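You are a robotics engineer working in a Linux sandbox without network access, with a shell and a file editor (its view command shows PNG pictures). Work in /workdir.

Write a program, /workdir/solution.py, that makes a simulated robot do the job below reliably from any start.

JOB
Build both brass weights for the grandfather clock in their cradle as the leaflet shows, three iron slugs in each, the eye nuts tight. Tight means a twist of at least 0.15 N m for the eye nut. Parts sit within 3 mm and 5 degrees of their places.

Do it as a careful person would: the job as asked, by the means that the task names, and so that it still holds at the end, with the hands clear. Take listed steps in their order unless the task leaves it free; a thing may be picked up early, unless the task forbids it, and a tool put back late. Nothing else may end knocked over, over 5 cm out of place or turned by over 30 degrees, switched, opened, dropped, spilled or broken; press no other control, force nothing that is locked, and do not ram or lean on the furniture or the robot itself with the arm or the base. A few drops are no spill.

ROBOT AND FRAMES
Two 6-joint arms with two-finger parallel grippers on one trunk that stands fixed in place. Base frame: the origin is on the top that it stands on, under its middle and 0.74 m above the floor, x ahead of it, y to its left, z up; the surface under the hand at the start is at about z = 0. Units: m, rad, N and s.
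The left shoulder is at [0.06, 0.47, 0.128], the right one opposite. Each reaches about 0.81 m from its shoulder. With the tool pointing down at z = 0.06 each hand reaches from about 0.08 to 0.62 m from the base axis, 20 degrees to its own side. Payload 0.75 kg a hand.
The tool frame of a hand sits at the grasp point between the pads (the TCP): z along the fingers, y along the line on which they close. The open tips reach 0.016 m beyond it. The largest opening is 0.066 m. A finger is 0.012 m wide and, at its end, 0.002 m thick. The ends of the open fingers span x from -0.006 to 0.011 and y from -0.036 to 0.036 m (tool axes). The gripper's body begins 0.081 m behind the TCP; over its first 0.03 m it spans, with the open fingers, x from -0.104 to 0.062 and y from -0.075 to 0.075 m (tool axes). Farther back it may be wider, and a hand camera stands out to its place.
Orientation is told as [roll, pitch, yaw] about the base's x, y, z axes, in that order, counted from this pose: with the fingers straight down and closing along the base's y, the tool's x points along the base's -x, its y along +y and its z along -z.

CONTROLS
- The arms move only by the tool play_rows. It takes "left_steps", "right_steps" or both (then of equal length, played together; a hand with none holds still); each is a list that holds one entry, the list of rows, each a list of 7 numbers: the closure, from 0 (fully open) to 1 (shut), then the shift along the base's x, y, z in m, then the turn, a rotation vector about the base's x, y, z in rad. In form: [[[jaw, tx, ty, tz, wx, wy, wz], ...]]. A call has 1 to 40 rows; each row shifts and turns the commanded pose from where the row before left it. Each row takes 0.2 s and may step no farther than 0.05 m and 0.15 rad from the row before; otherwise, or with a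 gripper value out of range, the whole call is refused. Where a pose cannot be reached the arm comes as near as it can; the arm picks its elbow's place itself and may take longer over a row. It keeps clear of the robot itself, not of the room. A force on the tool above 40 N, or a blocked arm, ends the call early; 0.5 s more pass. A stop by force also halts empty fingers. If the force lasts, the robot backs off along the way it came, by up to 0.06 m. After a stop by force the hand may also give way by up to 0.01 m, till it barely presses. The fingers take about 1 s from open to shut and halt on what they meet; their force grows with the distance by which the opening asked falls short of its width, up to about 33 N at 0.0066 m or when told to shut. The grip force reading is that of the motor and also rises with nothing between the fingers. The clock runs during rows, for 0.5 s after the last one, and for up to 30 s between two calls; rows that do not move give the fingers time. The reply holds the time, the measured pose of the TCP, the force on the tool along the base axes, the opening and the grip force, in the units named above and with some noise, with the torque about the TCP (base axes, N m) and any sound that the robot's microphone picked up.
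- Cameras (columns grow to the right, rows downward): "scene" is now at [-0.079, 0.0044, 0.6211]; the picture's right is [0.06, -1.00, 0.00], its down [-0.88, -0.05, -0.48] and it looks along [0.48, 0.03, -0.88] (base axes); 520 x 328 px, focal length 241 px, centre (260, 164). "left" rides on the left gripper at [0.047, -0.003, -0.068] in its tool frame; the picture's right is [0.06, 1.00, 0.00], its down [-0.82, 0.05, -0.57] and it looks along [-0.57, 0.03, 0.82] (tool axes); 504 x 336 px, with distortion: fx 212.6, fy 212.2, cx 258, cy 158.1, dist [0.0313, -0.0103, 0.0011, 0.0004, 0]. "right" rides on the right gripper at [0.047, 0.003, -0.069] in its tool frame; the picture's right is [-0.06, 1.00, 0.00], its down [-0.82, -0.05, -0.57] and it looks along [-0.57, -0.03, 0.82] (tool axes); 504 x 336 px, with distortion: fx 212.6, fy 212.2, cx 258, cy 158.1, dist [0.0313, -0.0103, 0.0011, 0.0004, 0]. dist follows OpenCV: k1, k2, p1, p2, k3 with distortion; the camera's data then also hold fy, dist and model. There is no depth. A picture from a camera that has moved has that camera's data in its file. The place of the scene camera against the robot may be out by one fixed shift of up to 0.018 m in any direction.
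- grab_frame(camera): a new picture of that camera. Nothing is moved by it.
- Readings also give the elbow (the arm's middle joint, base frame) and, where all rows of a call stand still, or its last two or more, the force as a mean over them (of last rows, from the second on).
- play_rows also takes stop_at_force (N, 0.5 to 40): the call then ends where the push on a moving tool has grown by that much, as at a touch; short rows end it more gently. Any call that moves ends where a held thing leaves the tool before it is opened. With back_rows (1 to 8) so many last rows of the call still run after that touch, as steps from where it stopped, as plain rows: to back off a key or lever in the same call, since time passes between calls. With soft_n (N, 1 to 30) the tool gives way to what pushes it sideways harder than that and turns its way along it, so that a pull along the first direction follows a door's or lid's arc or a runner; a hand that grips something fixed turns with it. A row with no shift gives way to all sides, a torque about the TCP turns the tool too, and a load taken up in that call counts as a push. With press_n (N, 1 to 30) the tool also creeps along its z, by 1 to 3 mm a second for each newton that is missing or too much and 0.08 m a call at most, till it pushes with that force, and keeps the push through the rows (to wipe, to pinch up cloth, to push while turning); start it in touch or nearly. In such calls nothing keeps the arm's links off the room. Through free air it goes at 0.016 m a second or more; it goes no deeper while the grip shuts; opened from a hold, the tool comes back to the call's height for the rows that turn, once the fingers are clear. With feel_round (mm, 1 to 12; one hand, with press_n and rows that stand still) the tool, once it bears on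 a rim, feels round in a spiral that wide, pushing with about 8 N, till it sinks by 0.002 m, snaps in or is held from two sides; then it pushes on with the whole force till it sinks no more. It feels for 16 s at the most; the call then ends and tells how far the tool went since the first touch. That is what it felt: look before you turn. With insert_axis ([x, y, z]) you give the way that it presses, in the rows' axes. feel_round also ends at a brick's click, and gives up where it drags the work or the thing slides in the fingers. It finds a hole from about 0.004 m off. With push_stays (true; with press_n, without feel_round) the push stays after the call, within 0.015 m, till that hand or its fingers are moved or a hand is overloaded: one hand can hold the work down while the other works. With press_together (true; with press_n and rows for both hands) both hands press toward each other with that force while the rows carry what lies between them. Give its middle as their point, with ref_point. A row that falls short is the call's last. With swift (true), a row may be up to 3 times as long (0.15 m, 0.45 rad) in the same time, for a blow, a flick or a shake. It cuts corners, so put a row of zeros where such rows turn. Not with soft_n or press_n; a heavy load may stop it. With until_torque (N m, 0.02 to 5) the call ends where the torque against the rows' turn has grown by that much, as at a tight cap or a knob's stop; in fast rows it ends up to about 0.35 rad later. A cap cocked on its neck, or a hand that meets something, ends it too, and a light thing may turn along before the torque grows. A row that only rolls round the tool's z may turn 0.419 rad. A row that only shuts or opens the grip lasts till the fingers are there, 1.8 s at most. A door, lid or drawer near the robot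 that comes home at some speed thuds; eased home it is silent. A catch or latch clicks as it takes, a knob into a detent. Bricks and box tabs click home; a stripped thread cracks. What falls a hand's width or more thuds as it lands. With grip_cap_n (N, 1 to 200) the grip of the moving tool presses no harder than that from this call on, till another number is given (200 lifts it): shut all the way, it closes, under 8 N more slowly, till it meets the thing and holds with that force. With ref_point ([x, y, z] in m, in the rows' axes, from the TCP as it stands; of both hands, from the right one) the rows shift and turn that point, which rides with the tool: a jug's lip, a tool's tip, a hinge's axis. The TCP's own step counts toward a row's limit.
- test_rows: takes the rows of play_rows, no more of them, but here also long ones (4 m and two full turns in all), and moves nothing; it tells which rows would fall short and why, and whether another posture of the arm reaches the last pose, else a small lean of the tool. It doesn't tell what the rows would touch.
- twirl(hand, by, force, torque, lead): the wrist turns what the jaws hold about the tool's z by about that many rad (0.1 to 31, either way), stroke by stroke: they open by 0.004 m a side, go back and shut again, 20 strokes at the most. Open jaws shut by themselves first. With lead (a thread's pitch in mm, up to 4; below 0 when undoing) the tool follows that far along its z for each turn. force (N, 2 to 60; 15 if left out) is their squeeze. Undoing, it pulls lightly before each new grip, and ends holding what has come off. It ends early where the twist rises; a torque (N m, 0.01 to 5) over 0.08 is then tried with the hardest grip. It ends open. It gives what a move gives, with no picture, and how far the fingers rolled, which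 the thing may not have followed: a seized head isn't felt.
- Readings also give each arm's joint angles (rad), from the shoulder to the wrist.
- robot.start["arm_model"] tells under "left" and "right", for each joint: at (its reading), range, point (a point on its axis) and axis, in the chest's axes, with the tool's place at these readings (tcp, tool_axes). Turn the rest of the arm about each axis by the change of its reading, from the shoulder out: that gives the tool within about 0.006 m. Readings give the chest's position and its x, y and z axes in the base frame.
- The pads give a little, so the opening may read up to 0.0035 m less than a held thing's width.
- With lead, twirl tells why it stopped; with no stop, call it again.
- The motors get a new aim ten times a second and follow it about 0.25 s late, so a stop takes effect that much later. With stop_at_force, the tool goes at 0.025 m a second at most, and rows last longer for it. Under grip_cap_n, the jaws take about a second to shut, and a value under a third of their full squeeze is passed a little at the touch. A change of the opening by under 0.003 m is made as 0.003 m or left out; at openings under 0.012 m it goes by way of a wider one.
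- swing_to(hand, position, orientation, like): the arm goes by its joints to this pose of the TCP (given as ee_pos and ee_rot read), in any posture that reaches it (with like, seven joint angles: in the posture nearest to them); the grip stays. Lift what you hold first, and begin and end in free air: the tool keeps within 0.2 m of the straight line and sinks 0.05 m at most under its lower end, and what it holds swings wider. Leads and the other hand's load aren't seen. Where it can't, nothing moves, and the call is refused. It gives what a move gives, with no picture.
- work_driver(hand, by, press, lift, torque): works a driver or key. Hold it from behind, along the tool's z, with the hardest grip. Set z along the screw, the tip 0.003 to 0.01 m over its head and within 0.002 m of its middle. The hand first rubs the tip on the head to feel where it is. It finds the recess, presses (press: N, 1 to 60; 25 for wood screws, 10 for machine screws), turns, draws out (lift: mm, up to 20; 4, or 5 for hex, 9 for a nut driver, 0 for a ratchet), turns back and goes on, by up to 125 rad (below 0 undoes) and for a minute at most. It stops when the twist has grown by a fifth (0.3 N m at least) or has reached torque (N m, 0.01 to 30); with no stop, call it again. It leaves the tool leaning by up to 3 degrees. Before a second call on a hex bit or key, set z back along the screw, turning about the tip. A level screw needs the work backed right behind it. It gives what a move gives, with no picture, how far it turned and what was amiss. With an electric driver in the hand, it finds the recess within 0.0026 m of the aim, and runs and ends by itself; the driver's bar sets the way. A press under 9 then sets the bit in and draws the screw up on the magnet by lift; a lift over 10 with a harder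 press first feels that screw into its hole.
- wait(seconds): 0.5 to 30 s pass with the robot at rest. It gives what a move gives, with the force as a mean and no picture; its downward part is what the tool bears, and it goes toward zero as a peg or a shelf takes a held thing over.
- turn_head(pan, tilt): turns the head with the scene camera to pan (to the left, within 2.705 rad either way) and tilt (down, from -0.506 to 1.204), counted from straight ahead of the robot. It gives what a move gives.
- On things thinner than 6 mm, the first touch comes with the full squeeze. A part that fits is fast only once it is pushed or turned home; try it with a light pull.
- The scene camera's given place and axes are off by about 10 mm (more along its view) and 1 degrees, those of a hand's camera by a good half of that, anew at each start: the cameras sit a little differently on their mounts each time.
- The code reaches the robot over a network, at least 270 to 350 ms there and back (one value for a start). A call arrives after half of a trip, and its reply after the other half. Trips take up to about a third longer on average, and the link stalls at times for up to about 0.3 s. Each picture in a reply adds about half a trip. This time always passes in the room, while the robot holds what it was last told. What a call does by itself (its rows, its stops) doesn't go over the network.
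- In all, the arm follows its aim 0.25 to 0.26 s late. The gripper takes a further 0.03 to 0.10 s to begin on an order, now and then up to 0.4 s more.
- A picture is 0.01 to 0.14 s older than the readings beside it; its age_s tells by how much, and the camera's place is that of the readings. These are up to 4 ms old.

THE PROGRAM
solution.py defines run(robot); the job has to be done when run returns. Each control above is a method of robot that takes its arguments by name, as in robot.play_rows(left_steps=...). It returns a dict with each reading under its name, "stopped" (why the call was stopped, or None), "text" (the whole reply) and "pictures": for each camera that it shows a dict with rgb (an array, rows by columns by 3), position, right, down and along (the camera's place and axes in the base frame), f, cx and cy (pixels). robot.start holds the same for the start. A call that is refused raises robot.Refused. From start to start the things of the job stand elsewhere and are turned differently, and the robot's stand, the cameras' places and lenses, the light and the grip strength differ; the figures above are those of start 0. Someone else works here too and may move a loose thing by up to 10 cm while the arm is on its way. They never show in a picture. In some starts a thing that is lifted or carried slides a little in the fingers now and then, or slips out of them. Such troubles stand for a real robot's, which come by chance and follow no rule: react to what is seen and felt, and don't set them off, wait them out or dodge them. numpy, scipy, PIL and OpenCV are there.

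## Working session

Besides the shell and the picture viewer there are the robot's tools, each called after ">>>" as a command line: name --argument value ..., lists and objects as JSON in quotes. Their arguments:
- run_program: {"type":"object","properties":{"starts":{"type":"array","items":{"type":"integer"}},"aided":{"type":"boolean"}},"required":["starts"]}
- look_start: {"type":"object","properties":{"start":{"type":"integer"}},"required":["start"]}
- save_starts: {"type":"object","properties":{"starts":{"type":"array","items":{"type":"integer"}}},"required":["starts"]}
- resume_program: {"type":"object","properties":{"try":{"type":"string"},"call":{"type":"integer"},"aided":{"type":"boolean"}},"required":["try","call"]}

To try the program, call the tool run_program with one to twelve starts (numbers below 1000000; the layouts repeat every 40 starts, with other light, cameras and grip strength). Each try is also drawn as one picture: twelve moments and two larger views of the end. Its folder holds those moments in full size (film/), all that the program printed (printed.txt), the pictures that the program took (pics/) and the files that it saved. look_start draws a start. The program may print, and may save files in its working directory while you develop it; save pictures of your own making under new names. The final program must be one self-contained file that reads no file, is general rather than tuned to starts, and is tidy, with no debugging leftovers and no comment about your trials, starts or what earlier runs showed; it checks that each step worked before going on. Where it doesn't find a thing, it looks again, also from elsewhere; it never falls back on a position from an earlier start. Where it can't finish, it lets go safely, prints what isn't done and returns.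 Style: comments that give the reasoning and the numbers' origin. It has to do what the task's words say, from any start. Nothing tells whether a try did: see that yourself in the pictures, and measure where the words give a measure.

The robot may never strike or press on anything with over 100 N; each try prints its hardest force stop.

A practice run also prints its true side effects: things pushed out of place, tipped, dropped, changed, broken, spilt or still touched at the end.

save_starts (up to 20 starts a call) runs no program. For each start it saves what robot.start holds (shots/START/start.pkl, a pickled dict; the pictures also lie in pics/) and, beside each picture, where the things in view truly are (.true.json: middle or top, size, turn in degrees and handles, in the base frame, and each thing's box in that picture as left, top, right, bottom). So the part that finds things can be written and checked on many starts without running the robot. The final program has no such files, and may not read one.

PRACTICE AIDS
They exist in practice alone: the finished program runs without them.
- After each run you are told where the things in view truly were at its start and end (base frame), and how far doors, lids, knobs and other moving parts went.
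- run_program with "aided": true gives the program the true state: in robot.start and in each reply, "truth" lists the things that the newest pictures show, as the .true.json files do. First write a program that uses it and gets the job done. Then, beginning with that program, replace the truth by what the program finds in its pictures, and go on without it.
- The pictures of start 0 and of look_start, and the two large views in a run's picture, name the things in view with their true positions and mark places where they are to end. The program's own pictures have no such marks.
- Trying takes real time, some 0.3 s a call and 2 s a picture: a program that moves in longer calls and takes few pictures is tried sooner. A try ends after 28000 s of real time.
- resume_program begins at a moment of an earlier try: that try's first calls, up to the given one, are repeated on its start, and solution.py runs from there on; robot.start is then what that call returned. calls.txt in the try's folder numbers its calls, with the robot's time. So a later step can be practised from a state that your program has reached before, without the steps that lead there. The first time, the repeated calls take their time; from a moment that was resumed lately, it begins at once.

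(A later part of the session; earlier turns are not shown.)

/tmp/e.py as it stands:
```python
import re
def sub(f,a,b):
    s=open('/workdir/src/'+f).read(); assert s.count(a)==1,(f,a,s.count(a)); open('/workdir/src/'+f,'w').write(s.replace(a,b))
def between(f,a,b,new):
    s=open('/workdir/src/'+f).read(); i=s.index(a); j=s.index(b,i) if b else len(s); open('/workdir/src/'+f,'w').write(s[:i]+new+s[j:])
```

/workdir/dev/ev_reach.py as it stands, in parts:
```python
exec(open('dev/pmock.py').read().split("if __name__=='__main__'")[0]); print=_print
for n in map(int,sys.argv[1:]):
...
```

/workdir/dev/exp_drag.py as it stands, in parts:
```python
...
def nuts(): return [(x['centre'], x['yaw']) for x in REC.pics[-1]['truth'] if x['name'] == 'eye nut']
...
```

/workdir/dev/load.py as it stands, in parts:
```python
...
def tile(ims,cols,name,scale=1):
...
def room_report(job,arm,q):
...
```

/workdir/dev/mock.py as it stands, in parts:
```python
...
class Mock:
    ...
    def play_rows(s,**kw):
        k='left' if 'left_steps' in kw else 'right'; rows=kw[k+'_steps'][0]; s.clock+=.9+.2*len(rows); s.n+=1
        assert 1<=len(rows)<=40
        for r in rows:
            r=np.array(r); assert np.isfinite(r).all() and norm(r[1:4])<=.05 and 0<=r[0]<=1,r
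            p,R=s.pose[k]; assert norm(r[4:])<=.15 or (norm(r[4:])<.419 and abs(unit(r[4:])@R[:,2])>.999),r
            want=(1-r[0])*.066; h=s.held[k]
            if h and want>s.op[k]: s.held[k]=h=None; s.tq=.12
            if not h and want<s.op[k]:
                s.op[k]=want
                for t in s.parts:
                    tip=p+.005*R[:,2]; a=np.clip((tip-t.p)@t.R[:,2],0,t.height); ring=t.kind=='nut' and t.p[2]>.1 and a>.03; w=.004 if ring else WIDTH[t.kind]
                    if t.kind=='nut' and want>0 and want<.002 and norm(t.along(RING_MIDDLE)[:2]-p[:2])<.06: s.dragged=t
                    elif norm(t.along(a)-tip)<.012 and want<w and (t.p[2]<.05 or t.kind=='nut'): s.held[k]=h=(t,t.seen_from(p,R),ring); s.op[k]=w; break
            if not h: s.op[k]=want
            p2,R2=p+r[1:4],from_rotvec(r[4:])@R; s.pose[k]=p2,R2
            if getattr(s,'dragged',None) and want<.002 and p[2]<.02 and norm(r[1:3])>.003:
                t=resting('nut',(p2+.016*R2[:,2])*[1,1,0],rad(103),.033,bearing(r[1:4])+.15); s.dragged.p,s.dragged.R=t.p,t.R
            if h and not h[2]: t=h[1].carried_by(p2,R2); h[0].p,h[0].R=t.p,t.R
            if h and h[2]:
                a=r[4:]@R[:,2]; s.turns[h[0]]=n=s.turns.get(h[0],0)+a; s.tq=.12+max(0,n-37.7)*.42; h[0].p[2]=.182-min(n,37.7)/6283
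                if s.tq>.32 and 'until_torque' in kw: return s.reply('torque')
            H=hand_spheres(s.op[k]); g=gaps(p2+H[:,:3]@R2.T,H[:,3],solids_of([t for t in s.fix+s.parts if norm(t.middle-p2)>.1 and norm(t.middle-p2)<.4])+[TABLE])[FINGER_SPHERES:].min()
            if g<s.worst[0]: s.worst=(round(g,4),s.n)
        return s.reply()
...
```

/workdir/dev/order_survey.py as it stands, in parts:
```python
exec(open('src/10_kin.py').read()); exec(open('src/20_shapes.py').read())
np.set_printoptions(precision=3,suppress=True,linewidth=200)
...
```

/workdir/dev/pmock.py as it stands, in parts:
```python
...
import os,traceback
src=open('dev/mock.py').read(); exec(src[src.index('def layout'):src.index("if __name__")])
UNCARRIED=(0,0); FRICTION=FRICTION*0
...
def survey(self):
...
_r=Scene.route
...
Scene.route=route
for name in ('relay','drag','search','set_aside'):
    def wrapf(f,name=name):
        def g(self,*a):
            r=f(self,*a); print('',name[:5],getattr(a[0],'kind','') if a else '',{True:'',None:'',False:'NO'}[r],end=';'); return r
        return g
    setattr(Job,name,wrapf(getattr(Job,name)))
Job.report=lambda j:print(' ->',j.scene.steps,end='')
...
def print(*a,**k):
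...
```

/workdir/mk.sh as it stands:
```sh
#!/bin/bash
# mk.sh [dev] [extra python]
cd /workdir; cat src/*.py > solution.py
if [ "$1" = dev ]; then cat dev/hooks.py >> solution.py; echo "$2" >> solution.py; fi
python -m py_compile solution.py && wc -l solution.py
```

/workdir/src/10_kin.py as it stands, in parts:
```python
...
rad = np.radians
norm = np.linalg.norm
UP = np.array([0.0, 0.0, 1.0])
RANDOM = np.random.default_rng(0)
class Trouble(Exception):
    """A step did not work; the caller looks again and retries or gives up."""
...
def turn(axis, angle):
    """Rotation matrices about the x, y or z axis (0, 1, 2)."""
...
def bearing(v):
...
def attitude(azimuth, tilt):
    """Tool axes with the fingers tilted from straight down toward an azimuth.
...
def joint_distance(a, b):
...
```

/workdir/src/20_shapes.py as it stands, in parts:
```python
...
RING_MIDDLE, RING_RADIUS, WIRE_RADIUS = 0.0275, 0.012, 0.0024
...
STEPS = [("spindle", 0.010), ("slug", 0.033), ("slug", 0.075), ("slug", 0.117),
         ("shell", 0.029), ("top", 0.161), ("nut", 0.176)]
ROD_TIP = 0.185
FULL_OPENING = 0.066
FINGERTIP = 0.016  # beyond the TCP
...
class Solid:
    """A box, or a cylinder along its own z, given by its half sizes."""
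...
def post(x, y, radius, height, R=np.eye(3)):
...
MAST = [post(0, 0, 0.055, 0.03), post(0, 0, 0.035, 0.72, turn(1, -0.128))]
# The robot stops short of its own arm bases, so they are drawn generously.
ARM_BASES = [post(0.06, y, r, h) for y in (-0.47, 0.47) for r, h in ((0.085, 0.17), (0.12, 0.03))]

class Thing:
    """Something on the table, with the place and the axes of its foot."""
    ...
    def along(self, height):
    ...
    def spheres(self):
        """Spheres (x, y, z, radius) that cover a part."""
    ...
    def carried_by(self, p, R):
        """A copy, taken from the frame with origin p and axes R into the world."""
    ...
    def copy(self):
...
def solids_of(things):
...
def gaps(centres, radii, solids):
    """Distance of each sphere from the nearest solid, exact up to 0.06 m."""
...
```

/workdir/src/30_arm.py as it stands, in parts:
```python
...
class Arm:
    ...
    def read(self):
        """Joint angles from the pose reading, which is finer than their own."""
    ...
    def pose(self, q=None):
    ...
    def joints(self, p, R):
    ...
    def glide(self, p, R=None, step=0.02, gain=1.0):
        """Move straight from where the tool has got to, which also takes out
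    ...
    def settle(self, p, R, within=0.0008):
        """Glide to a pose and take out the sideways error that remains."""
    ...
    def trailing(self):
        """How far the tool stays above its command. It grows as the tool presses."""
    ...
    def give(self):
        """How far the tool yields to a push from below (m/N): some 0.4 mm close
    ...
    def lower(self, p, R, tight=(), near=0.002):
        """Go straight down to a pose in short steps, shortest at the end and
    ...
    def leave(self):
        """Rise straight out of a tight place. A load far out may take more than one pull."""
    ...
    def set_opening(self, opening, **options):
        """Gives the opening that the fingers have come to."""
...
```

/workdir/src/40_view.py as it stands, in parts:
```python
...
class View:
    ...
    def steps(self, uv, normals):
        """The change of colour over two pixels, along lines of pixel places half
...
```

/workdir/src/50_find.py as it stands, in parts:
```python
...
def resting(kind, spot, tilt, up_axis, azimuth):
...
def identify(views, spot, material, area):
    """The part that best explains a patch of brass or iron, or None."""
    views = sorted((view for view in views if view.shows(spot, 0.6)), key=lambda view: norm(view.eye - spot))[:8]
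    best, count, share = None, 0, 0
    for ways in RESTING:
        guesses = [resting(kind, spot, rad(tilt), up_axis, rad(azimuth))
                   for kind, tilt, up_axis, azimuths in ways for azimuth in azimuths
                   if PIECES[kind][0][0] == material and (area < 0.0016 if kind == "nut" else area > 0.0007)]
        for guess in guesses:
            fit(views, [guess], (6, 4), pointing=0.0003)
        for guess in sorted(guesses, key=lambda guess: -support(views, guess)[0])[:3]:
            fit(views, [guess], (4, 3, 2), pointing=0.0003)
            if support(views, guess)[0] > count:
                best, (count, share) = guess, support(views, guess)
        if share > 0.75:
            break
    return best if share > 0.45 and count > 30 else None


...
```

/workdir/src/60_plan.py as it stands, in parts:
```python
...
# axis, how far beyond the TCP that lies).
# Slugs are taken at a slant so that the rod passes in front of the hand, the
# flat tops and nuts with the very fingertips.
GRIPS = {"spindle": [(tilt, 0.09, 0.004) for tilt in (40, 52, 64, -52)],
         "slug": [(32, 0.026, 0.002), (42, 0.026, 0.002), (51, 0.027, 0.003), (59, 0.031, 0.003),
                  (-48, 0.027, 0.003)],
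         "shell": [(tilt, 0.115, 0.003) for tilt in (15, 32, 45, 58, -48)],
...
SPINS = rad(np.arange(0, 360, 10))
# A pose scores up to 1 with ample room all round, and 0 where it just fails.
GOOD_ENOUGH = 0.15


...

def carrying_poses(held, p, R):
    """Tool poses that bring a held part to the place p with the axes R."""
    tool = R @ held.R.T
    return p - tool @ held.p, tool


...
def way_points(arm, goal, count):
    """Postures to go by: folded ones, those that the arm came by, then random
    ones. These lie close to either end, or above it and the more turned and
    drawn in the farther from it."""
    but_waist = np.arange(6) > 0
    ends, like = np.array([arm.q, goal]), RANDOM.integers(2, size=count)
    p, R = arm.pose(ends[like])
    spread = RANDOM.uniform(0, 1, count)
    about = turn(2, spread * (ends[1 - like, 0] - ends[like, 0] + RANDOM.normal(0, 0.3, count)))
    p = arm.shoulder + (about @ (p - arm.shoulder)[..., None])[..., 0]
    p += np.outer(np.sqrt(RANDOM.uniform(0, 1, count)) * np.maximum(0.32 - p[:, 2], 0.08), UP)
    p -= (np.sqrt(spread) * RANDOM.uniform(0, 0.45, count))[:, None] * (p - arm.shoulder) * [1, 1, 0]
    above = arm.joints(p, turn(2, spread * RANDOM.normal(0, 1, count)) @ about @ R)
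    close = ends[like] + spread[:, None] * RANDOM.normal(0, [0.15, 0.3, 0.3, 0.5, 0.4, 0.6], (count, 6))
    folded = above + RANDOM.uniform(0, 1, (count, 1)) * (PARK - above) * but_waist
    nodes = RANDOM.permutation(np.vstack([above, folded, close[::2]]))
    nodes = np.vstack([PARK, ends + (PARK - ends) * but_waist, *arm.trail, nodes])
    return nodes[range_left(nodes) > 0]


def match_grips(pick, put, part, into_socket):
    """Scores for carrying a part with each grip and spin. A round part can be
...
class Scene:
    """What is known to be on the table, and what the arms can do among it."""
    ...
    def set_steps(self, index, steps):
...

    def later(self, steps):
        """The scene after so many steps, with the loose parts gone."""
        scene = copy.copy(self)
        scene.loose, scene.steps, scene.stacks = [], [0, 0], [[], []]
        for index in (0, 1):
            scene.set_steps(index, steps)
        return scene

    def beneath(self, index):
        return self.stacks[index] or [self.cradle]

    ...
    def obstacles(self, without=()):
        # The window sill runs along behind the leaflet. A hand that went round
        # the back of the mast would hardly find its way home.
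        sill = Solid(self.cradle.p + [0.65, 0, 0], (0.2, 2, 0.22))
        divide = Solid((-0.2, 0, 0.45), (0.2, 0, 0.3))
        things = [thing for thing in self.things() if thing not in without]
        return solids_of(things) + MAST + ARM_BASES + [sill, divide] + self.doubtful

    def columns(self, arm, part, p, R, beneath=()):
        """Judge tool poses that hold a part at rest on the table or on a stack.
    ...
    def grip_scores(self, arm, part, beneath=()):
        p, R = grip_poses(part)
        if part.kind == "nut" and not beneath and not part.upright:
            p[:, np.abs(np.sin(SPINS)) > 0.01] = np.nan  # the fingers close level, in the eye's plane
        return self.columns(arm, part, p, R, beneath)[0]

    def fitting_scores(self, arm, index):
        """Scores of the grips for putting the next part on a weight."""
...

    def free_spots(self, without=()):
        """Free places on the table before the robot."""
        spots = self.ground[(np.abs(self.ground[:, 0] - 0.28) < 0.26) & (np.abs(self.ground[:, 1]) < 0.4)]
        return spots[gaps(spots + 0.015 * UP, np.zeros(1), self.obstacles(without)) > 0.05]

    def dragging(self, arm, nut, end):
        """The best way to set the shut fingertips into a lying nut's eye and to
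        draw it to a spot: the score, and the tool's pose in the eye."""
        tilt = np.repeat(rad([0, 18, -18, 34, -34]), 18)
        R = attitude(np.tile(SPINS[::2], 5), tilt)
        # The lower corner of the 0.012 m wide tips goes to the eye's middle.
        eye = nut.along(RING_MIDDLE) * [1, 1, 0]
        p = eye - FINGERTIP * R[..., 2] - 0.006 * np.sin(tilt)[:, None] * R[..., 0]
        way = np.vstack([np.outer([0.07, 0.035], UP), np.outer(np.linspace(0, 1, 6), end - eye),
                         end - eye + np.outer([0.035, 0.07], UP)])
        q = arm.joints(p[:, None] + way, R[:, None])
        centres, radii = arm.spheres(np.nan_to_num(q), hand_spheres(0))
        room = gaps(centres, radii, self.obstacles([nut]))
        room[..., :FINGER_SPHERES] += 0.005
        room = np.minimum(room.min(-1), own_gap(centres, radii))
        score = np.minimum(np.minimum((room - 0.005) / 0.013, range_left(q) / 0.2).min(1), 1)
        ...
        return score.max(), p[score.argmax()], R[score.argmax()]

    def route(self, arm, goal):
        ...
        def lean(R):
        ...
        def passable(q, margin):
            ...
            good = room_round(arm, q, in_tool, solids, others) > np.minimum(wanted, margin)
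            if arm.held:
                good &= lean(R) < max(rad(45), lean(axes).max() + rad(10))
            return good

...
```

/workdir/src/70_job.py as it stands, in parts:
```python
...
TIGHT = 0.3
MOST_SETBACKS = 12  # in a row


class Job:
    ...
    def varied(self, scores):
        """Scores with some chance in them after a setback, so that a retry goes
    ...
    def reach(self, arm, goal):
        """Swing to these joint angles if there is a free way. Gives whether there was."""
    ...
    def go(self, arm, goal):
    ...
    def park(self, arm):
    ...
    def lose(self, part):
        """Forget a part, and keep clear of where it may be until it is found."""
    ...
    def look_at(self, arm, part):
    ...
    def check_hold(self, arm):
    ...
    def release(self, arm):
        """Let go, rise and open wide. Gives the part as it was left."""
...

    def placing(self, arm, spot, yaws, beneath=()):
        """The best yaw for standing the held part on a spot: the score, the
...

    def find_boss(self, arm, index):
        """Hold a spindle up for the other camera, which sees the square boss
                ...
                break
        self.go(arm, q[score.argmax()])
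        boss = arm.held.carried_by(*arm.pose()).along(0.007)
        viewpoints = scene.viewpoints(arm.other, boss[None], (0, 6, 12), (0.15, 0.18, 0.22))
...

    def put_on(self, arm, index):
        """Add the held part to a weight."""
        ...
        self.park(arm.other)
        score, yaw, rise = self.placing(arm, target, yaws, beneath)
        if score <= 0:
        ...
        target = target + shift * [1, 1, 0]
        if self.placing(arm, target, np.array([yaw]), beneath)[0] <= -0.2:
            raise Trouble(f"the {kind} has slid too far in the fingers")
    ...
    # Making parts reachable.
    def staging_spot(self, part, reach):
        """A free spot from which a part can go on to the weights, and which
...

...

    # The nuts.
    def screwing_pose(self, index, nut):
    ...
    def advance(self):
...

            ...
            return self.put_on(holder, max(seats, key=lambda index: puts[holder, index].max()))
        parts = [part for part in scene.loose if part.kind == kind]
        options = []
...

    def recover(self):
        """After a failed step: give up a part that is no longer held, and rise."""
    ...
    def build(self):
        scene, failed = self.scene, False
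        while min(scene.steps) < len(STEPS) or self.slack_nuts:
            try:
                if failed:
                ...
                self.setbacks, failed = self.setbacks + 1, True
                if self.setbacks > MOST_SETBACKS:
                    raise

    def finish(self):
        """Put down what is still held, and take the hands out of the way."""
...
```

View /workdir/pics/dbg.png

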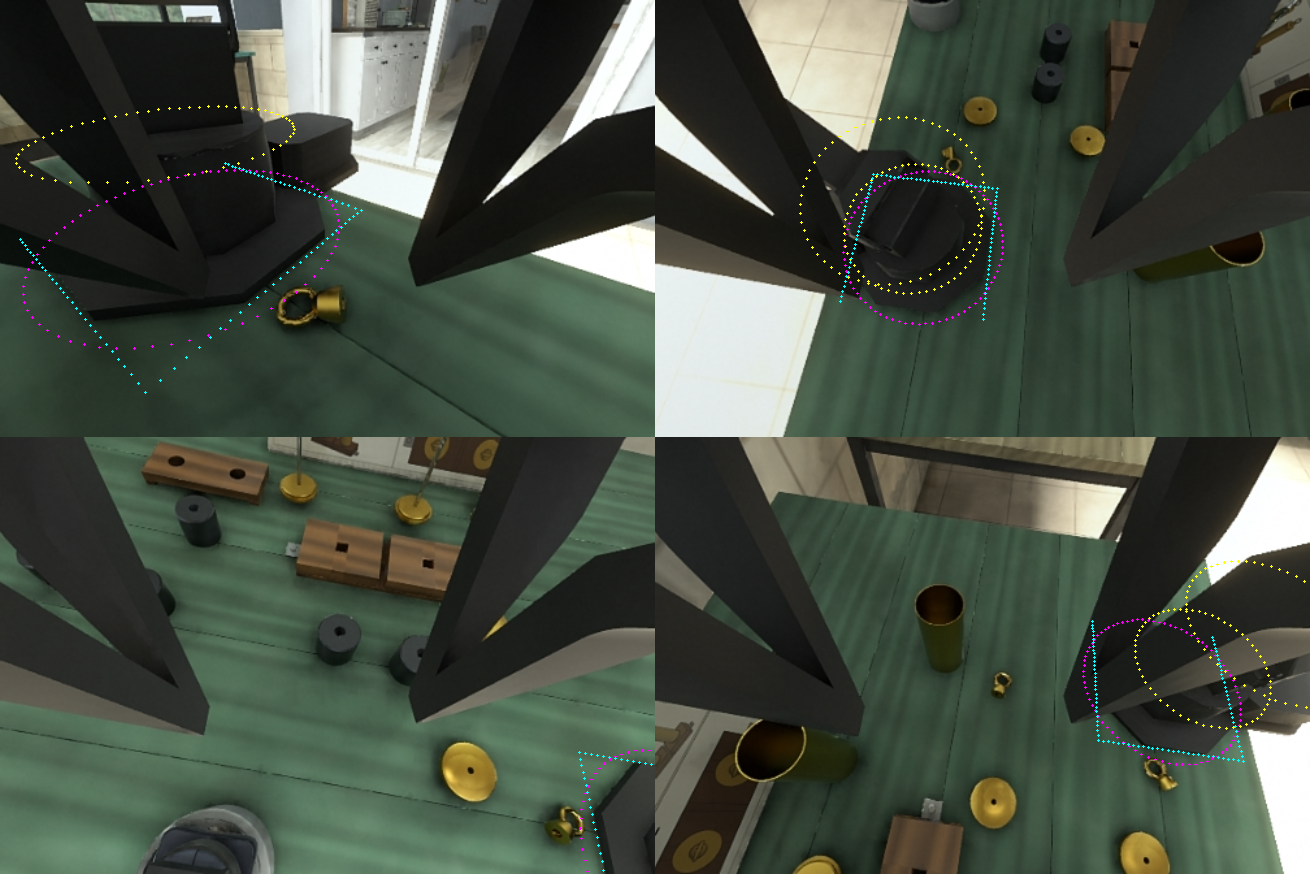

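```bash
cd /workdir && python - <<'EOF'
exec(open('/tmp/e.py').read())
sub('20_shapes.py','''# The robot stops short of its own arm bases, so they are drawn generously.
ARM_BASES = [post(0.06, y, r, h) for y in (-0.47, 0.47) for r, h in ((0.085, 0.17), (0.12, 0.03))]''',
'''# The robot stops short of its own arm bases, so those are drawn generously on their plates.
ARM_BASES = [post(0.06, y, r, h) for y in (-0.47, 0.47) for r, h in ((0.085, 0.17), (0.106, 0.014))]''')
sub('20_shapes.py','''ROD_TIP = 0.185
''','''LAST_STEP = {kind: step for step, (kind, _) in enumerate(STEPS)}
ROD_TIP = 0.185
''')
sub('50_find.py','''    return best if share > 0.45 and count > 30 else None
''','''    if share <= 0.45 or count <= 30:
        return None
    # Either end of a lying slug or shell may become its top; the one toward the arm is easier to take.
    away = best.R[:, 2] @ (best.p * [1, 1, 0] - [0.06, np.copysign(0.47, best.p[1]), 0]) > 0
    if best.kind in ("slug", "shell") and not best.upright and away:
        best.p, best.R = best.along(best.height), best.R @ turn(0, np.pi)
    return best
''')
sub('60_plan.py','''"slug": [(32, 0.026, 0.002),''','''"slug": [(0, 0.026, 0.002), (17, 0.026, 0.002), (32, 0.026, 0.002),''')
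sub('60_plan.py','''(42, 0.026, 0.002), (51, 0.027, 0.003), (59, 0.031, 0.003),
                  (-48, 0.027, 0.003)],''','''(42, 0.026, 0.002),
                  (51, 0.027, 0.003), (59, 0.031, 0.003), (-48, 0.027, 0.003)],''')
sub('60_plan.py','''# Slugs are taken at a slant so that the rod passes in front of the hand, the
# flat tops and nuts with the very fingertips.''','''# A slant lets the rod pass in front of the hand. The flat tops and the nuts are
# taken with the very fingertips.''')
sub('60_plan.py','''GOOD_ENOUGH = 0.15
''','''GOOD_ENOUGH, EASY = 0.15, 0.35
''')
sub('60_plan.py','''def carrying_poses(''','''def spins_of(part):
    """The turns about its own axis that leave a part lying as it does."""
    return SPINS[::18] if part.kind == "nut" and not part.upright else SPINS


def rest_poses(kind, spot):
    """Ways to put a part down: on its foot, or a nut flat and facing any way."""
    if kind == "nut":
        return [resting(kind, spot, rad(103), 0.018, azimuth) for azimuth in SPINS[::4]]
    return [Thing(kind, spot)]


def carrying_poses(''')
between('60_plan.py','    def later(self','    def beneath','''    def later(self, steps, without=None):
        """The scene after so many steps, with the loose parts that are then left."""
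        scene = copy.copy(self)
        scene.steps, scene.stacks, scene.doubtful = [0, 0], [[], []], []
        scene.loose = [part for part in self.loose if LAST_STEP[part.kind] >= steps and part is not without]
        for index in (0, 1):
            scene.set_steps(index, max(steps, self.steps[index]))
        return scene

''')
sub('60_plan.py','''        things = [thing for thing in self.things() if thing not in without]
        return solids_of(things) + MAST + ARM_BASES + [sill, divide] + self.doubtful
''','''        lugs = Solid(self.cradle.p, (0.01, 0.134, 0.005), self.cradle.R)
        things = [thing for thing in self.things() if thing not in without]
        return solids_of(things) + MAST + ARM_BASES + [sill, divide, lugs] + self.doubtful
''')
sub('60_plan.py','''        if part.kind == "nut" and not beneath and not part.upright:
            p[:, np.abs(np.sin(SPINS)) > 0.01] = np.nan  # the fingers close level, in the eye's plane
''','''        p[:, ~np.isin(SPINS, spins_of(part))] = np.nan
''')
sub('60_plan.py','''    def free_spots(self, without=()):''','''    def free_spots(self, room, without=()):''')
sub('60_plan.py','''        return spots[gaps(spots + 0.015 * UP, np.zeros(1), self.obstacles(without)) > 0.05]''',
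'''        return spots[gaps(spots + 0.015 * UP, np.array([room]), self.obstacles(without)) > 0]''')
sub('60_plan.py','''        tilt = np.repeat(rad([0, 18, -18, 34, -34]), 18)
        R = attitude(np.tile(SPINS[::2], 5), tilt)''','''        tilt = np.repeat(rad([0, 15, -15, 30, -30, 42, -42]), 18)
        R = attitude(np.tile(SPINS[::2], 7), tilt)''')

between('70_job.py','    def placing(self','    def find_boss','''    def placing(self, arm, placed, spins, beneath=()):
        """The best of these turns about its axis for bringing the held part to
        a pose: the score, the turn, and the rise above the tool's pose there."""
        p, R = carrying_poses(arm.held, placed.p, placed.R @ turn(2, spins))
        score, rise = self.scene.columns(arm, placed, p, R, beneath)
        best = self.varied(score / (1 + 0.05 * joint_distance(np.nan_to_num(arm.joints(p, R)), arm.q))).argmax()
        return score[best], spins[best], rise[best]

''')
sub('70_job.py','self.placing(arm, target, yaws, beneath)','self.placing(arm, Thing(kind, target), yaws, beneath)')
sub('70_job.py','self.placing(arm, target, np.array([yaw]), beneath)','self.placing(arm, Thing(kind, target), np.array([yaw]), beneath)')
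between('70_job.py','    def staging_spot','    # The nuts.','''    def hemmed(self, part):
        """Whether a part will be hard to take by the time that it is needed."""
        later = self.scene.later(LAST_STEP[part.kind] + 1, part)
        later.loose = []
        return max(later.grip_scores(arm, part).max() for arm in self.arms) < EASY

    def staging(self, part, reach):
        """A way to rest a part on a free spot, from where it can go on to the
        weights, and which scores well by 'reach'. Gives the score and the part so."""
        scene, kind = self.scene, part.kind
        then, later = (scene.later(LAST_STEP[kind] + more, part) for more in (0, 1))
        seats = [index for index in (0, 1) if scene.steps[index] <= LAST_STEP[kind]]
        fitting = {(arm, index): then.fitting_scores(arm, index) for arm in self.arms for index in seats}
        best = -1, None
        for room in (0.08, 0.05):
            spots = scene.free_spots(room, [part])
            spots = spots[norm(spots - part.p, axis=1) > 0.1]
            for spot in sorted(spots, key=lambda spot: norm(spot - scene.cradle.p + [0.13, 0, 0]))[:120:2]:
                for placed in rest_poses(kind, spot):
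                    score = reach(placed)
                    if score > max(best[0], 0):
                        picks = {arm: later.grip_scores(arm, placed) for arm in self.arms}
                        onward = min((max(match_grips(picks[arm], fitting[arm, index], placed, kind == "spindle").max()
                                          for arm in self.arms) for index in seats), default=1)
                        best = max(best, (min(score, max(onward, 0.01)), placed), key=lambda option: option[0])
                if best[0] > 0.7:
                    return best
        return best

    def set_aside(self, arm):
        """Put the held part down on a free spot of the table."""
        self.park(arm.other)
        part = arm.held.carried_by(*arm.pose())
        score, placed = self.staging(part, lambda placed: self.placing(arm, placed, spins_of(placed))[0])
        if score <= 0:
            raise Trouble(f"there is no room to put the {part.kind} down")
        _, spin, rise = self.placing(arm, placed, spins_of(placed))
        placed.R, placed.yaw_known = placed.R @ turn(2, spin), part.yaw_known
        p, R = carrying_poses(arm.held, placed.p, placed.R)
        self.go(arm, arm.joints(p + rise * UP, R))
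        self.check_hold(arm)
        arm.way_out = p[2] + rise
        arm.lower(p - 0.002 * UP, R, near=0.006)
        self.release(arm)
        self.scene.loose.append(placed)

    def relay(self, part, least=0.02):
        """Move a part to where it is easier to take. Gives whether it could."""
        scene = self.scene
        picks = {arm: scene.grip_scores(arm, part) for arm in self.arms}
        arms = sorted(self.arms, key=lambda arm: -picks[arm].max())
        if part.kind == "nut" and picks[arms[0]].max() < GOOD_ENOUGH and self.drag(part, least):
            return True
        for arm in arms:
            if picks[arm].max() > least:
                def rate(pick, placed):
                    return match_grips(pick, scene.grip_scores(arm, placed), part, False)

                score, goal = self.staging(part, lambda placed: rate(picks[arm], placed).max() / picks[arm].max())
                if score > EASY:
                    self.pick(arm, part, lambda pick: rate(pick, goal))
                    self.set_aside(arm)
                    return True
        return False

    def drag(self, nut, least):
        """Where the open fingers have no room beside a lying nut, their shut
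        tips can still bear on its eye and draw it out. Gives whether they can."""
        scene, later = self.scene, self.scene.later(len(STEPS), nut)
        eye, solids, options = nut.along(RING_MIDDLE) * [1, 1, 0], scene.obstacles([nut]), []
        for end in scene.free_spots(0.05, [nut]):
            if 0.04 < norm(end - eye) < 0.2:
                way = np.outer(np.linspace(0, 1, 12), end - eye)[:, None] + nut.spheres()[:, :3]
                room = np.minimum(gaps(way, np.zeros(1), solids), 0.025)
                if (room > room[0] - 0.001).all():
                    ease = np.mean([max(later.grip_scores(arm, lying).max() for arm in self.arms) for lying in (
                        resting("nut", end, rad(103), RING_MIDDLE, bearing(nut.R[:, 2]) + off) for off in (-0.4, 0.4))])
                    options.append((ease - 2 * norm(end - eye), end))
        plans = [(scene.dragging(arm, nut, end)[0], value, arm, end)
                 for value, end in sorted(options, key=lambda option: -option[0])[:24] for arm in self.arms]
        plans = [plan for plan in plans if plan[0] > least and plan[1] > 0]
        if not plans:
            return False
        _, _, arm, end = max(plans, key=lambda plan: self.varied(min(plan[0], 0.6) + plan[1]))
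        self.look_at(arm, nut)
        score, p, R = scene.dragging(arm, nut, end)
        if score <= 0:
            raise Trouble("a nut cannot be reached after all")
        self.go(arm, arm.joints(p + 0.07 * UP, R))
        arm.way_out = p[2] + 0.07
        arm.set_opening(0.001)
        arm.settle(p + 0.025 * UP, R)
        free = arm.trailing()
        # Slanting tips rest on the wire, up to 0.009 m above the table.
        if arm.lower(p, R, [0.009], near=0.009) < 0.012:
            shift = end - nut.along(RING_MIDDLE) * [1, 1, 0]
            for share in np.linspace(0, 1, int(norm(shift) / 0.015) + 2):
                spare = np.clip(6 * arm.give(), 0.003, 0.009) - (arm.trailing() - free)
                arm.glide(np.r_[(p + share * shift)[:2], max(arm.pose()[0][2] - spare, p[2])], R, step=0.007)
            nut.p = nut.p + shift
        arm.leave()
        self.lose(nut)
        return True

''')
between('70_job.py','        parts = [part for part in scene.loose if part.kind == kind]','    def recover','''        # Parts that the growing stacks would hem in are put on or moved first.
        hemmed = [part for part in scene.loose if self.hemmed(part)]
        if any(self.relay(part, GOOD_ENOUGH) for part in hemmed if part.kind != kind):
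            return None
        parts, options = [part for part in scene.loose if part.kind == kind], []
        for part in parts:
            for arm in self.arms:
                pick = scene.grip_scores(arm, part)
                options += [(rate(pick, part, arm, index).max(), part, arm, index) for index in seats]
        for some, least in ((hemmed, GOOD_ENOUGH), (parts, EASY), (parts, GOOD_ENOUGH)):
            usable = [option for option in options if option[1] in some and option[0] > least]
            if usable:
                _, part, arm, index = max(usable, key=lambda option: self.varied(option[0]))
                self.pick(arm, part, lambda pick: rate(pick, part, arm, index))
                return self.put_on(arm, index)
            if (least == GOOD_ENOUGH or kind == "nut") and any(self.relay(part) for part in some if part in parts):
                return None
        neighbours = sorted((norm(other.p - part.p), n) for n, other in enumerate(scene.loose)
                            for part in parts if other is not part)
        if not any(self.relay(scene.loose[n]) for distance, n in neighbours if distance < 0.2):
            for part in parts:
                self.lose(part)
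            raise Trouble(f"no {kind} can be reached")
        return None

''')
sub('70_job.py','''        while min(scene.steps) < len(STEPS) or self.slack_nuts:
            try:''','''        for _ in range(MOST_ATTEMPTS):
            if min(scene.steps) == len(STEPS) and not self.slack_nuts:
                return
            try:''')
sub('70_job.py','''                if self.setbacks > MOST_SETBACKS:
                    raise
''','''                if self.setbacks > MOST_SETBACKS:
                    raise
        raise Trouble("the work does not come to an end")
''')
sub('70_job.py','''MOST_SETBACKS = 12  # in a row
''','''MOST_SETBACKS = 12  # in a row
MOST_ATTEMPTS = 90  # in all; the job takes 16 if every part lies handy
''')
s=open('dev/mock.py').read()
s=s.replace("t=resting('nut',(p2+.016*R2[:,2])*[1,1,0],rad(103),.033,bearing(r[1:4])+.15); s.dragged.p,s.dragged.R=t.p,t.R","s.dragged.p=s.dragged.p+r[1:4]*[1,1,0]")
open('dev/mock.py','w').write(s)
s=open('dev/pmock.py').read()
s=s.replace("for name in ('relay','drag','search','set_aside'):","MOST_SETBACKS=2\nfor name in ('relay','drag'):").replace("r=f(self,*a); print('',name[:5],getattr(a[0],'kind','') if a else '',{True:'',None:'',False:'NO'}[r],end=';'); return r","r=f(self,*a)\n            if r: print('%s %s@%d'%(name[0],a[0].kind[:3],min(self.scene.steps)),end=';')\n            return r")
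open('dev/pmock.py','w').write(s)
EOF
export OMP_NUM_THREADS=1; (timeout 540 python dev/pmock.py $(seq 0 19) > /tmp/pm0.txt 2>&1 &) ; timeout 540 python dev/pmock.py $(seq 20 39) > /tmp/pm1.txt 2>&1; sleep 20; cat /tmp/pm0.txt /tmp/pm1.txt | cut -c1-260
```

```text
L 0 r slu@3;r nut@6; -> [7, 7]  clock 1021 cpu 13 noway 0 worst 0.0061
L 1 r nut@6; -> [7, 7]  clock 1003 cpu 11 noway 0 worst 0.0141
L 2 r slu@0; -> [7, 7]  clock 994 cpu 11 noway 0 worst 0.0169
L 3 r nut@6; -> [7, 7]  clock 1009 cpu 17 noway 0 worst 0.0158
L 4 r slu@0; -> [7, 7]  clock 968 cpu 10 noway 0 worst 0.012
L 5 d nut@0;r nut@0;r slu@2;r slu@3; -> [7, 7]  clock 1028 cpu 12 noway 0 worst 0.0102
L 6  -> [7, 7]  clock 935 cpu 9 noway 0 worst 0.0168
L 7 d nut@0;r nut@0; -> [7, 7]  clock 970 cpu 11 noway 0 worst 0.0232
L 8 r slu@0;T:the left arm finds no free way. | d nut@5;r nut@5;r nut@6; -> [7, 7]  clock 1046 cpu 26 noway 1 worst 0.0137
L 9 r spi@0;r nut@6; -> [7, 7]  clock 1051 cpu 18 noway 0 worst 0.0096
L 10 d nut@0;r nut@0;T:the right arm finds no free way. |  -> [7, 7]  clock 1037 cpu 21 noway 1 worst 0.0088
L 11 d nut@0;r nut@0;d nut@0;r nut@0;r nut@6;r nut@6; -> [7, 7]  clock 1175 cpu 17 noway 0 worst 0.0084
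L 12 r she@0;r nut@0; -> [7, 7]  clock 1003 cpu 13 noway 0 worst 0.0105
L 13 d nut@0;r nut@0;d nut@0;r nut@0;r slu@3;r nut@6; -> [7, 7]  clock 1085 cpu 16 noway 0 worst 0.0141
L 14  -> [7, 7]  clock 913 cpu 10 noway 0 worst 0.012
L 15 T:the left arm finds no free way. | T:the left arm finds no free way. | T:the left arm finds no free way. | Giving up, as the left arm finds no free way. |  -> [0, 0]  clock 63 cpu 26 noway 3 worst 0.0243
L 16 d nut@0;r nut@0; -> [7, 7]  clock 984 cpu 12 noway 0 worst 0.0169
L 20 d nut@0;r nut@0; -> [7, 7]  clock 993 cpu 18 noway 0 worst 0.0122
L 21 r nut@6; -> [7, 7]  clock 1026 cpu 12 noway 0 worst 0.0106
L 22 r slu@0;r nut@6; -> [7, 7]  clock 1037 cpu 11 noway 0 worst 0.0221
L 23  -> [7, 7]  clock 938 cpu 10 noway 0 worst 0.0122
L 24  -> [7, 7]  clock 992 cpu 10 noway 0 worst 0.0122
L 25 d nut@0;r nut@0;r nut@0;T:the left arm finds no free way. | T:the left arm finds no free way. | T:the left arm finds no free way. | Giving up, as the left arm finds no free way. |  -> [0, 0]  clock 146 cpu 25 noway 3 worst 0.034
L 26  -> [7, 7]  clock 921 cpu 12 noway 0 worst 0.0185
L 27 r she@0;r nut@6; -> [7, 7]  clock 1094 cpu 12 noway 0 worst 0.0143
L 28 r slu@0;r nut@0;d nut@0;r nut@0; -> [7, 7]  clock 1060 cpu 15 noway 0 worst 0.0108
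L 29 r nut@6; -> [7, 7]  clock 971 cpu 11 noway 0 worst 0.0146
L 30 r nut@0; -> [7, 7]  clock 965 cpu 12 noway 0 worst 0.0186
L 31 r she@4; -> [7, 7]  clock 985 cpu 13 noway 0 worst 0.0129
L 32 r she@0;d nut@0;r nut@0;d nut@0;r nut@0;r nut@6; -> [7, 7]  clock 1071 cpu 15 noway 0 worst 0.0114
33 incomplete
L 34 r slu@3; -> [7, 7]  clock 959 cpu 11 noway 0 worst 0.016
L 35 d nut@0;r nut@0;r she@4;r nut@6;r nut@6; -> [7, 7]  clock 1110 cpu 14 noway 0 worst 0.017
36 incomplete
L 37 r nut@6; -> [7, 7]  clock 994 cpu 12 noway 0 worst 0.0178
L 38 d nut@0;r nut@0;T:the left arm finds no free way. | r nut@6; -> [7, 7]  clock 1043 cpu 21 noway 1 worst 0.021
L 39 r nut@6; -> [7, 7]  clock 982 cpu 11 noway 0 worst 0.0109
```

```bash
cd /workdir && pkill -f pmock; cat > /tmp/t.py <<'EOF'
exec(open('dev/pmock.py').read().split("if __name__=='__main__'")[0]); print=_print
class Stop(Exception): pass
def route2(s,a,g):
    w=_r(s,a,g)
    if w is None:
        print('\nNOWAY',a.side,a.held and a.held.kind,[f.name for f in traceback.extract_stack() if f.name in('pick','put_on','find_boss','observe','park','set_aside','drag','tighten')])
        for q in (a.q,g): print('  at',a.pose(q)[0].round(3),a.pose(q)[1][:,2].round(2)); room_report(J,a,q)
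        print('  other',a.other.pose()[0].round(2)); raise Stop
    return w
Scene.route=route2
for n in (15,25,8,10,38):
    m=Mock(n); J=Job(m); J.survey()
    try: J.build()
    except Stop: pass
EOF
export OMP_NUM_THREADS=1; (timeout 200 python -X faulthandler -c "
import faulthandler,sys; faulthandler.dump_traceback_later(100,exit=True); sys.argv=['x','18','19','17']; exec(open('dev/pmock.py').read())" > /tmp/pm0.txt 2>&1 &); timeout 300 python /tmp/t.py; sleep 45; cut -c1-200 /tmp/pm0.txt | head -20; python dev/ev_reach.py 17
```

```text
NOWAY left spindle ['put_on', 'find_boss']
  at [0.312 0.375 0.203] [-0.31 -0.84 -0.44]
    other 0.767 own 0.13 range 0.27 [ 0.23 -0.01  2.06 -0.88  1.81  2.27]
  at [0.377 0.039 0.262] [ 0.84  0.31 -0.44]
    other 0.335 own 0.213 range 0.43 [-1.28  0.58  0.98  1.12  1.63 -1.59]
  other [ 0.22 -0.47  0.31]
d nut@0;r nut@0;r nut@0;
NOWAY left spindle ['put_on', 'find_boss']
  at [0.213 0.295 0.203] [-0.7  -0.57 -0.44]
    other 0.682 own 0.114 range 0.21 [-0.21 -0.08  2.15 -0.82  1.87  2.34]
  at [0.377 0.039 0.262] [ 0.84  0.31 -0.44]
    other 0.335 own 0.213 range 0.43 [-1.28  0.58  0.98  1.12  1.63 -1.59]
  other [ 0.22 -0.47  0.31]
r slu@0;d nut@5;r nut@5;r nut@6;d nut@0;r nut@0;
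NOWAY right spindle ['put_on']
  at [ 0.333 -0.132  0.262] [-0.69  0.58 -0.44]
    other 0.526 own 0.175 range 0.23 [ 0.5   0.39  1.3   1.06  1.85 -1.85]
  at [ 0.326 -0.129  0.213] [ 0.88 -0.2  -0.44]
    other 0.446 own 0.21 range 0.68 [ 1.34  0.19  1.77 -1.15  1.4   1.91]
  other [0.22 0.47 0.31]
d nut@0;r nut@0;
NOWAY left shell ['put_on']
  at [0.418 0.031 0.166] [-0.17 -0.72 -0.67]
    cradle 0.0287 sphere 41
    leaflet 0.021 sphere 28
    other 0.477 own 0.239 range 0.65 [-0.65  0.5   1.28 -0.85  1.12 -1.69]
  at [ 0.328 -0.009  0.326] [ 0.57 -0.48 -0.67]
    stack 4 0.0059 sphere 41
    other 0.358 own 0.235 range 0.29 [-1.19  0.2   1.21  0.43  1.    2.56]
  other [ 0.22 -0.47  0.31]
18 incomplete
L 19 d nut@0;r nut@0; -> [7, 7]  clock 1005 cpu 14 noway 0 worst 0.0152
L 17 d nut@4;r nut@4;r nut@6; -> [7, 7]  clock 1028 cpu 25 noway 0 worst 0.0164
17 c(230,-120) slu(322,-48) 1.00/0.02 slu(120,-60) 1.00/0.30 nut(71,-180) 0.60/-0.73 nut(289,-142) -1.00/-0.90
```

```bash
cd /workdir && python - <<'EOF'
exec(open('/tmp/e.py').read())
sub('60_plan.py','''    above = arm.joints(p, turn(2, spread * RANDOM.normal(0, 1, count)) @ about @ R)
''','''    # A held part stays upright only by way of yaws between those at the ends.
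    yaw = np.where(np.arange(count) % 2, spread * RANDOM.normal(0, 1, count), RANDOM.uniform(-np.pi, np.pi, count))
    above = arm.joints(p, turn(2, yaw) @ about @ R)
''')
sub('60_plan.py','''            if arm.held:
                good &= lean(R) < max(rad(45), lean(axes).max() + rad(10))''','''            if arm.held:
                good &= lean(R) < max(rad(45 if margin > 0.025 else 65), lean(axes).max() + rad(10))''')
sub('70_job.py','''        self.go(arm, q[score.argmax()])
        boss''','''        self.go(arm, q[self.varied(score / (1 + 0.1 * joint_distance(np.nan_to_num(q), arm.q))).argmax()])
        boss''')
EOF
export OMP_NUM_THREADS=1; (timeout 300 python dev/pmock.py 15 8 5 1 3  > /tmp/pm0.txt 2>&1 &) ; timeout 300 python dev/pmock.py 25 10 38 11 9 > /tmp/pm1.txt 2>&1; sleep 10; cat /tmp/pm0.txt /tmp/pm1.txt | cut -c1-260; ./mk.sh dev "MOST_SETBACKS = 5"
```

```text
L 15 r top@5; -> [7, 7]  clock 973 cpu 11 noway 0 worst 0.0067
L 8 r slu@0;d nut@5;r nut@5;r nut@6; -> [7, 7]  clock 1050 cpu 21 noway 0 worst 0.0137
L 5 d nut@0;r nut@0;r slu@2;r slu@3; -> [7, 7]  clock 1034 cpu 12 noway 0 worst 0.0112
L 1 r nut@6; -> [7, 7]  clock 1010 cpu 12 noway 0 worst 0.0141
L 3 r nut@6; -> [7, 7]  clock 1016 cpu 18 noway 0 worst 0.0158
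L 25 d nut@0;r nut@0;r nut@0; -> [7, 7]  clock 1078 cpu 14 noway 0 worst 0.0126
L 10 d nut@0;r nut@0; -> [7, 7]  clock 956 cpu 11 noway 0 worst 0.0088
L 38 d nut@0;r nut@0;r nut@6; -> [7, 7]  clock 998 cpu 14 noway 0 worst 0.021
L 11 d nut@0;r nut@0;d nut@0;r nut@0;r nut@6;r nut@6; -> [7, 7]  clock 1119 cpu 16 noway 0 worst 0.0084
L 9 r spi@0;r nut@6; -> [7, 7]  clock 1054 cpu 18 noway 0 worst 0.0096
2050 solution.py
```

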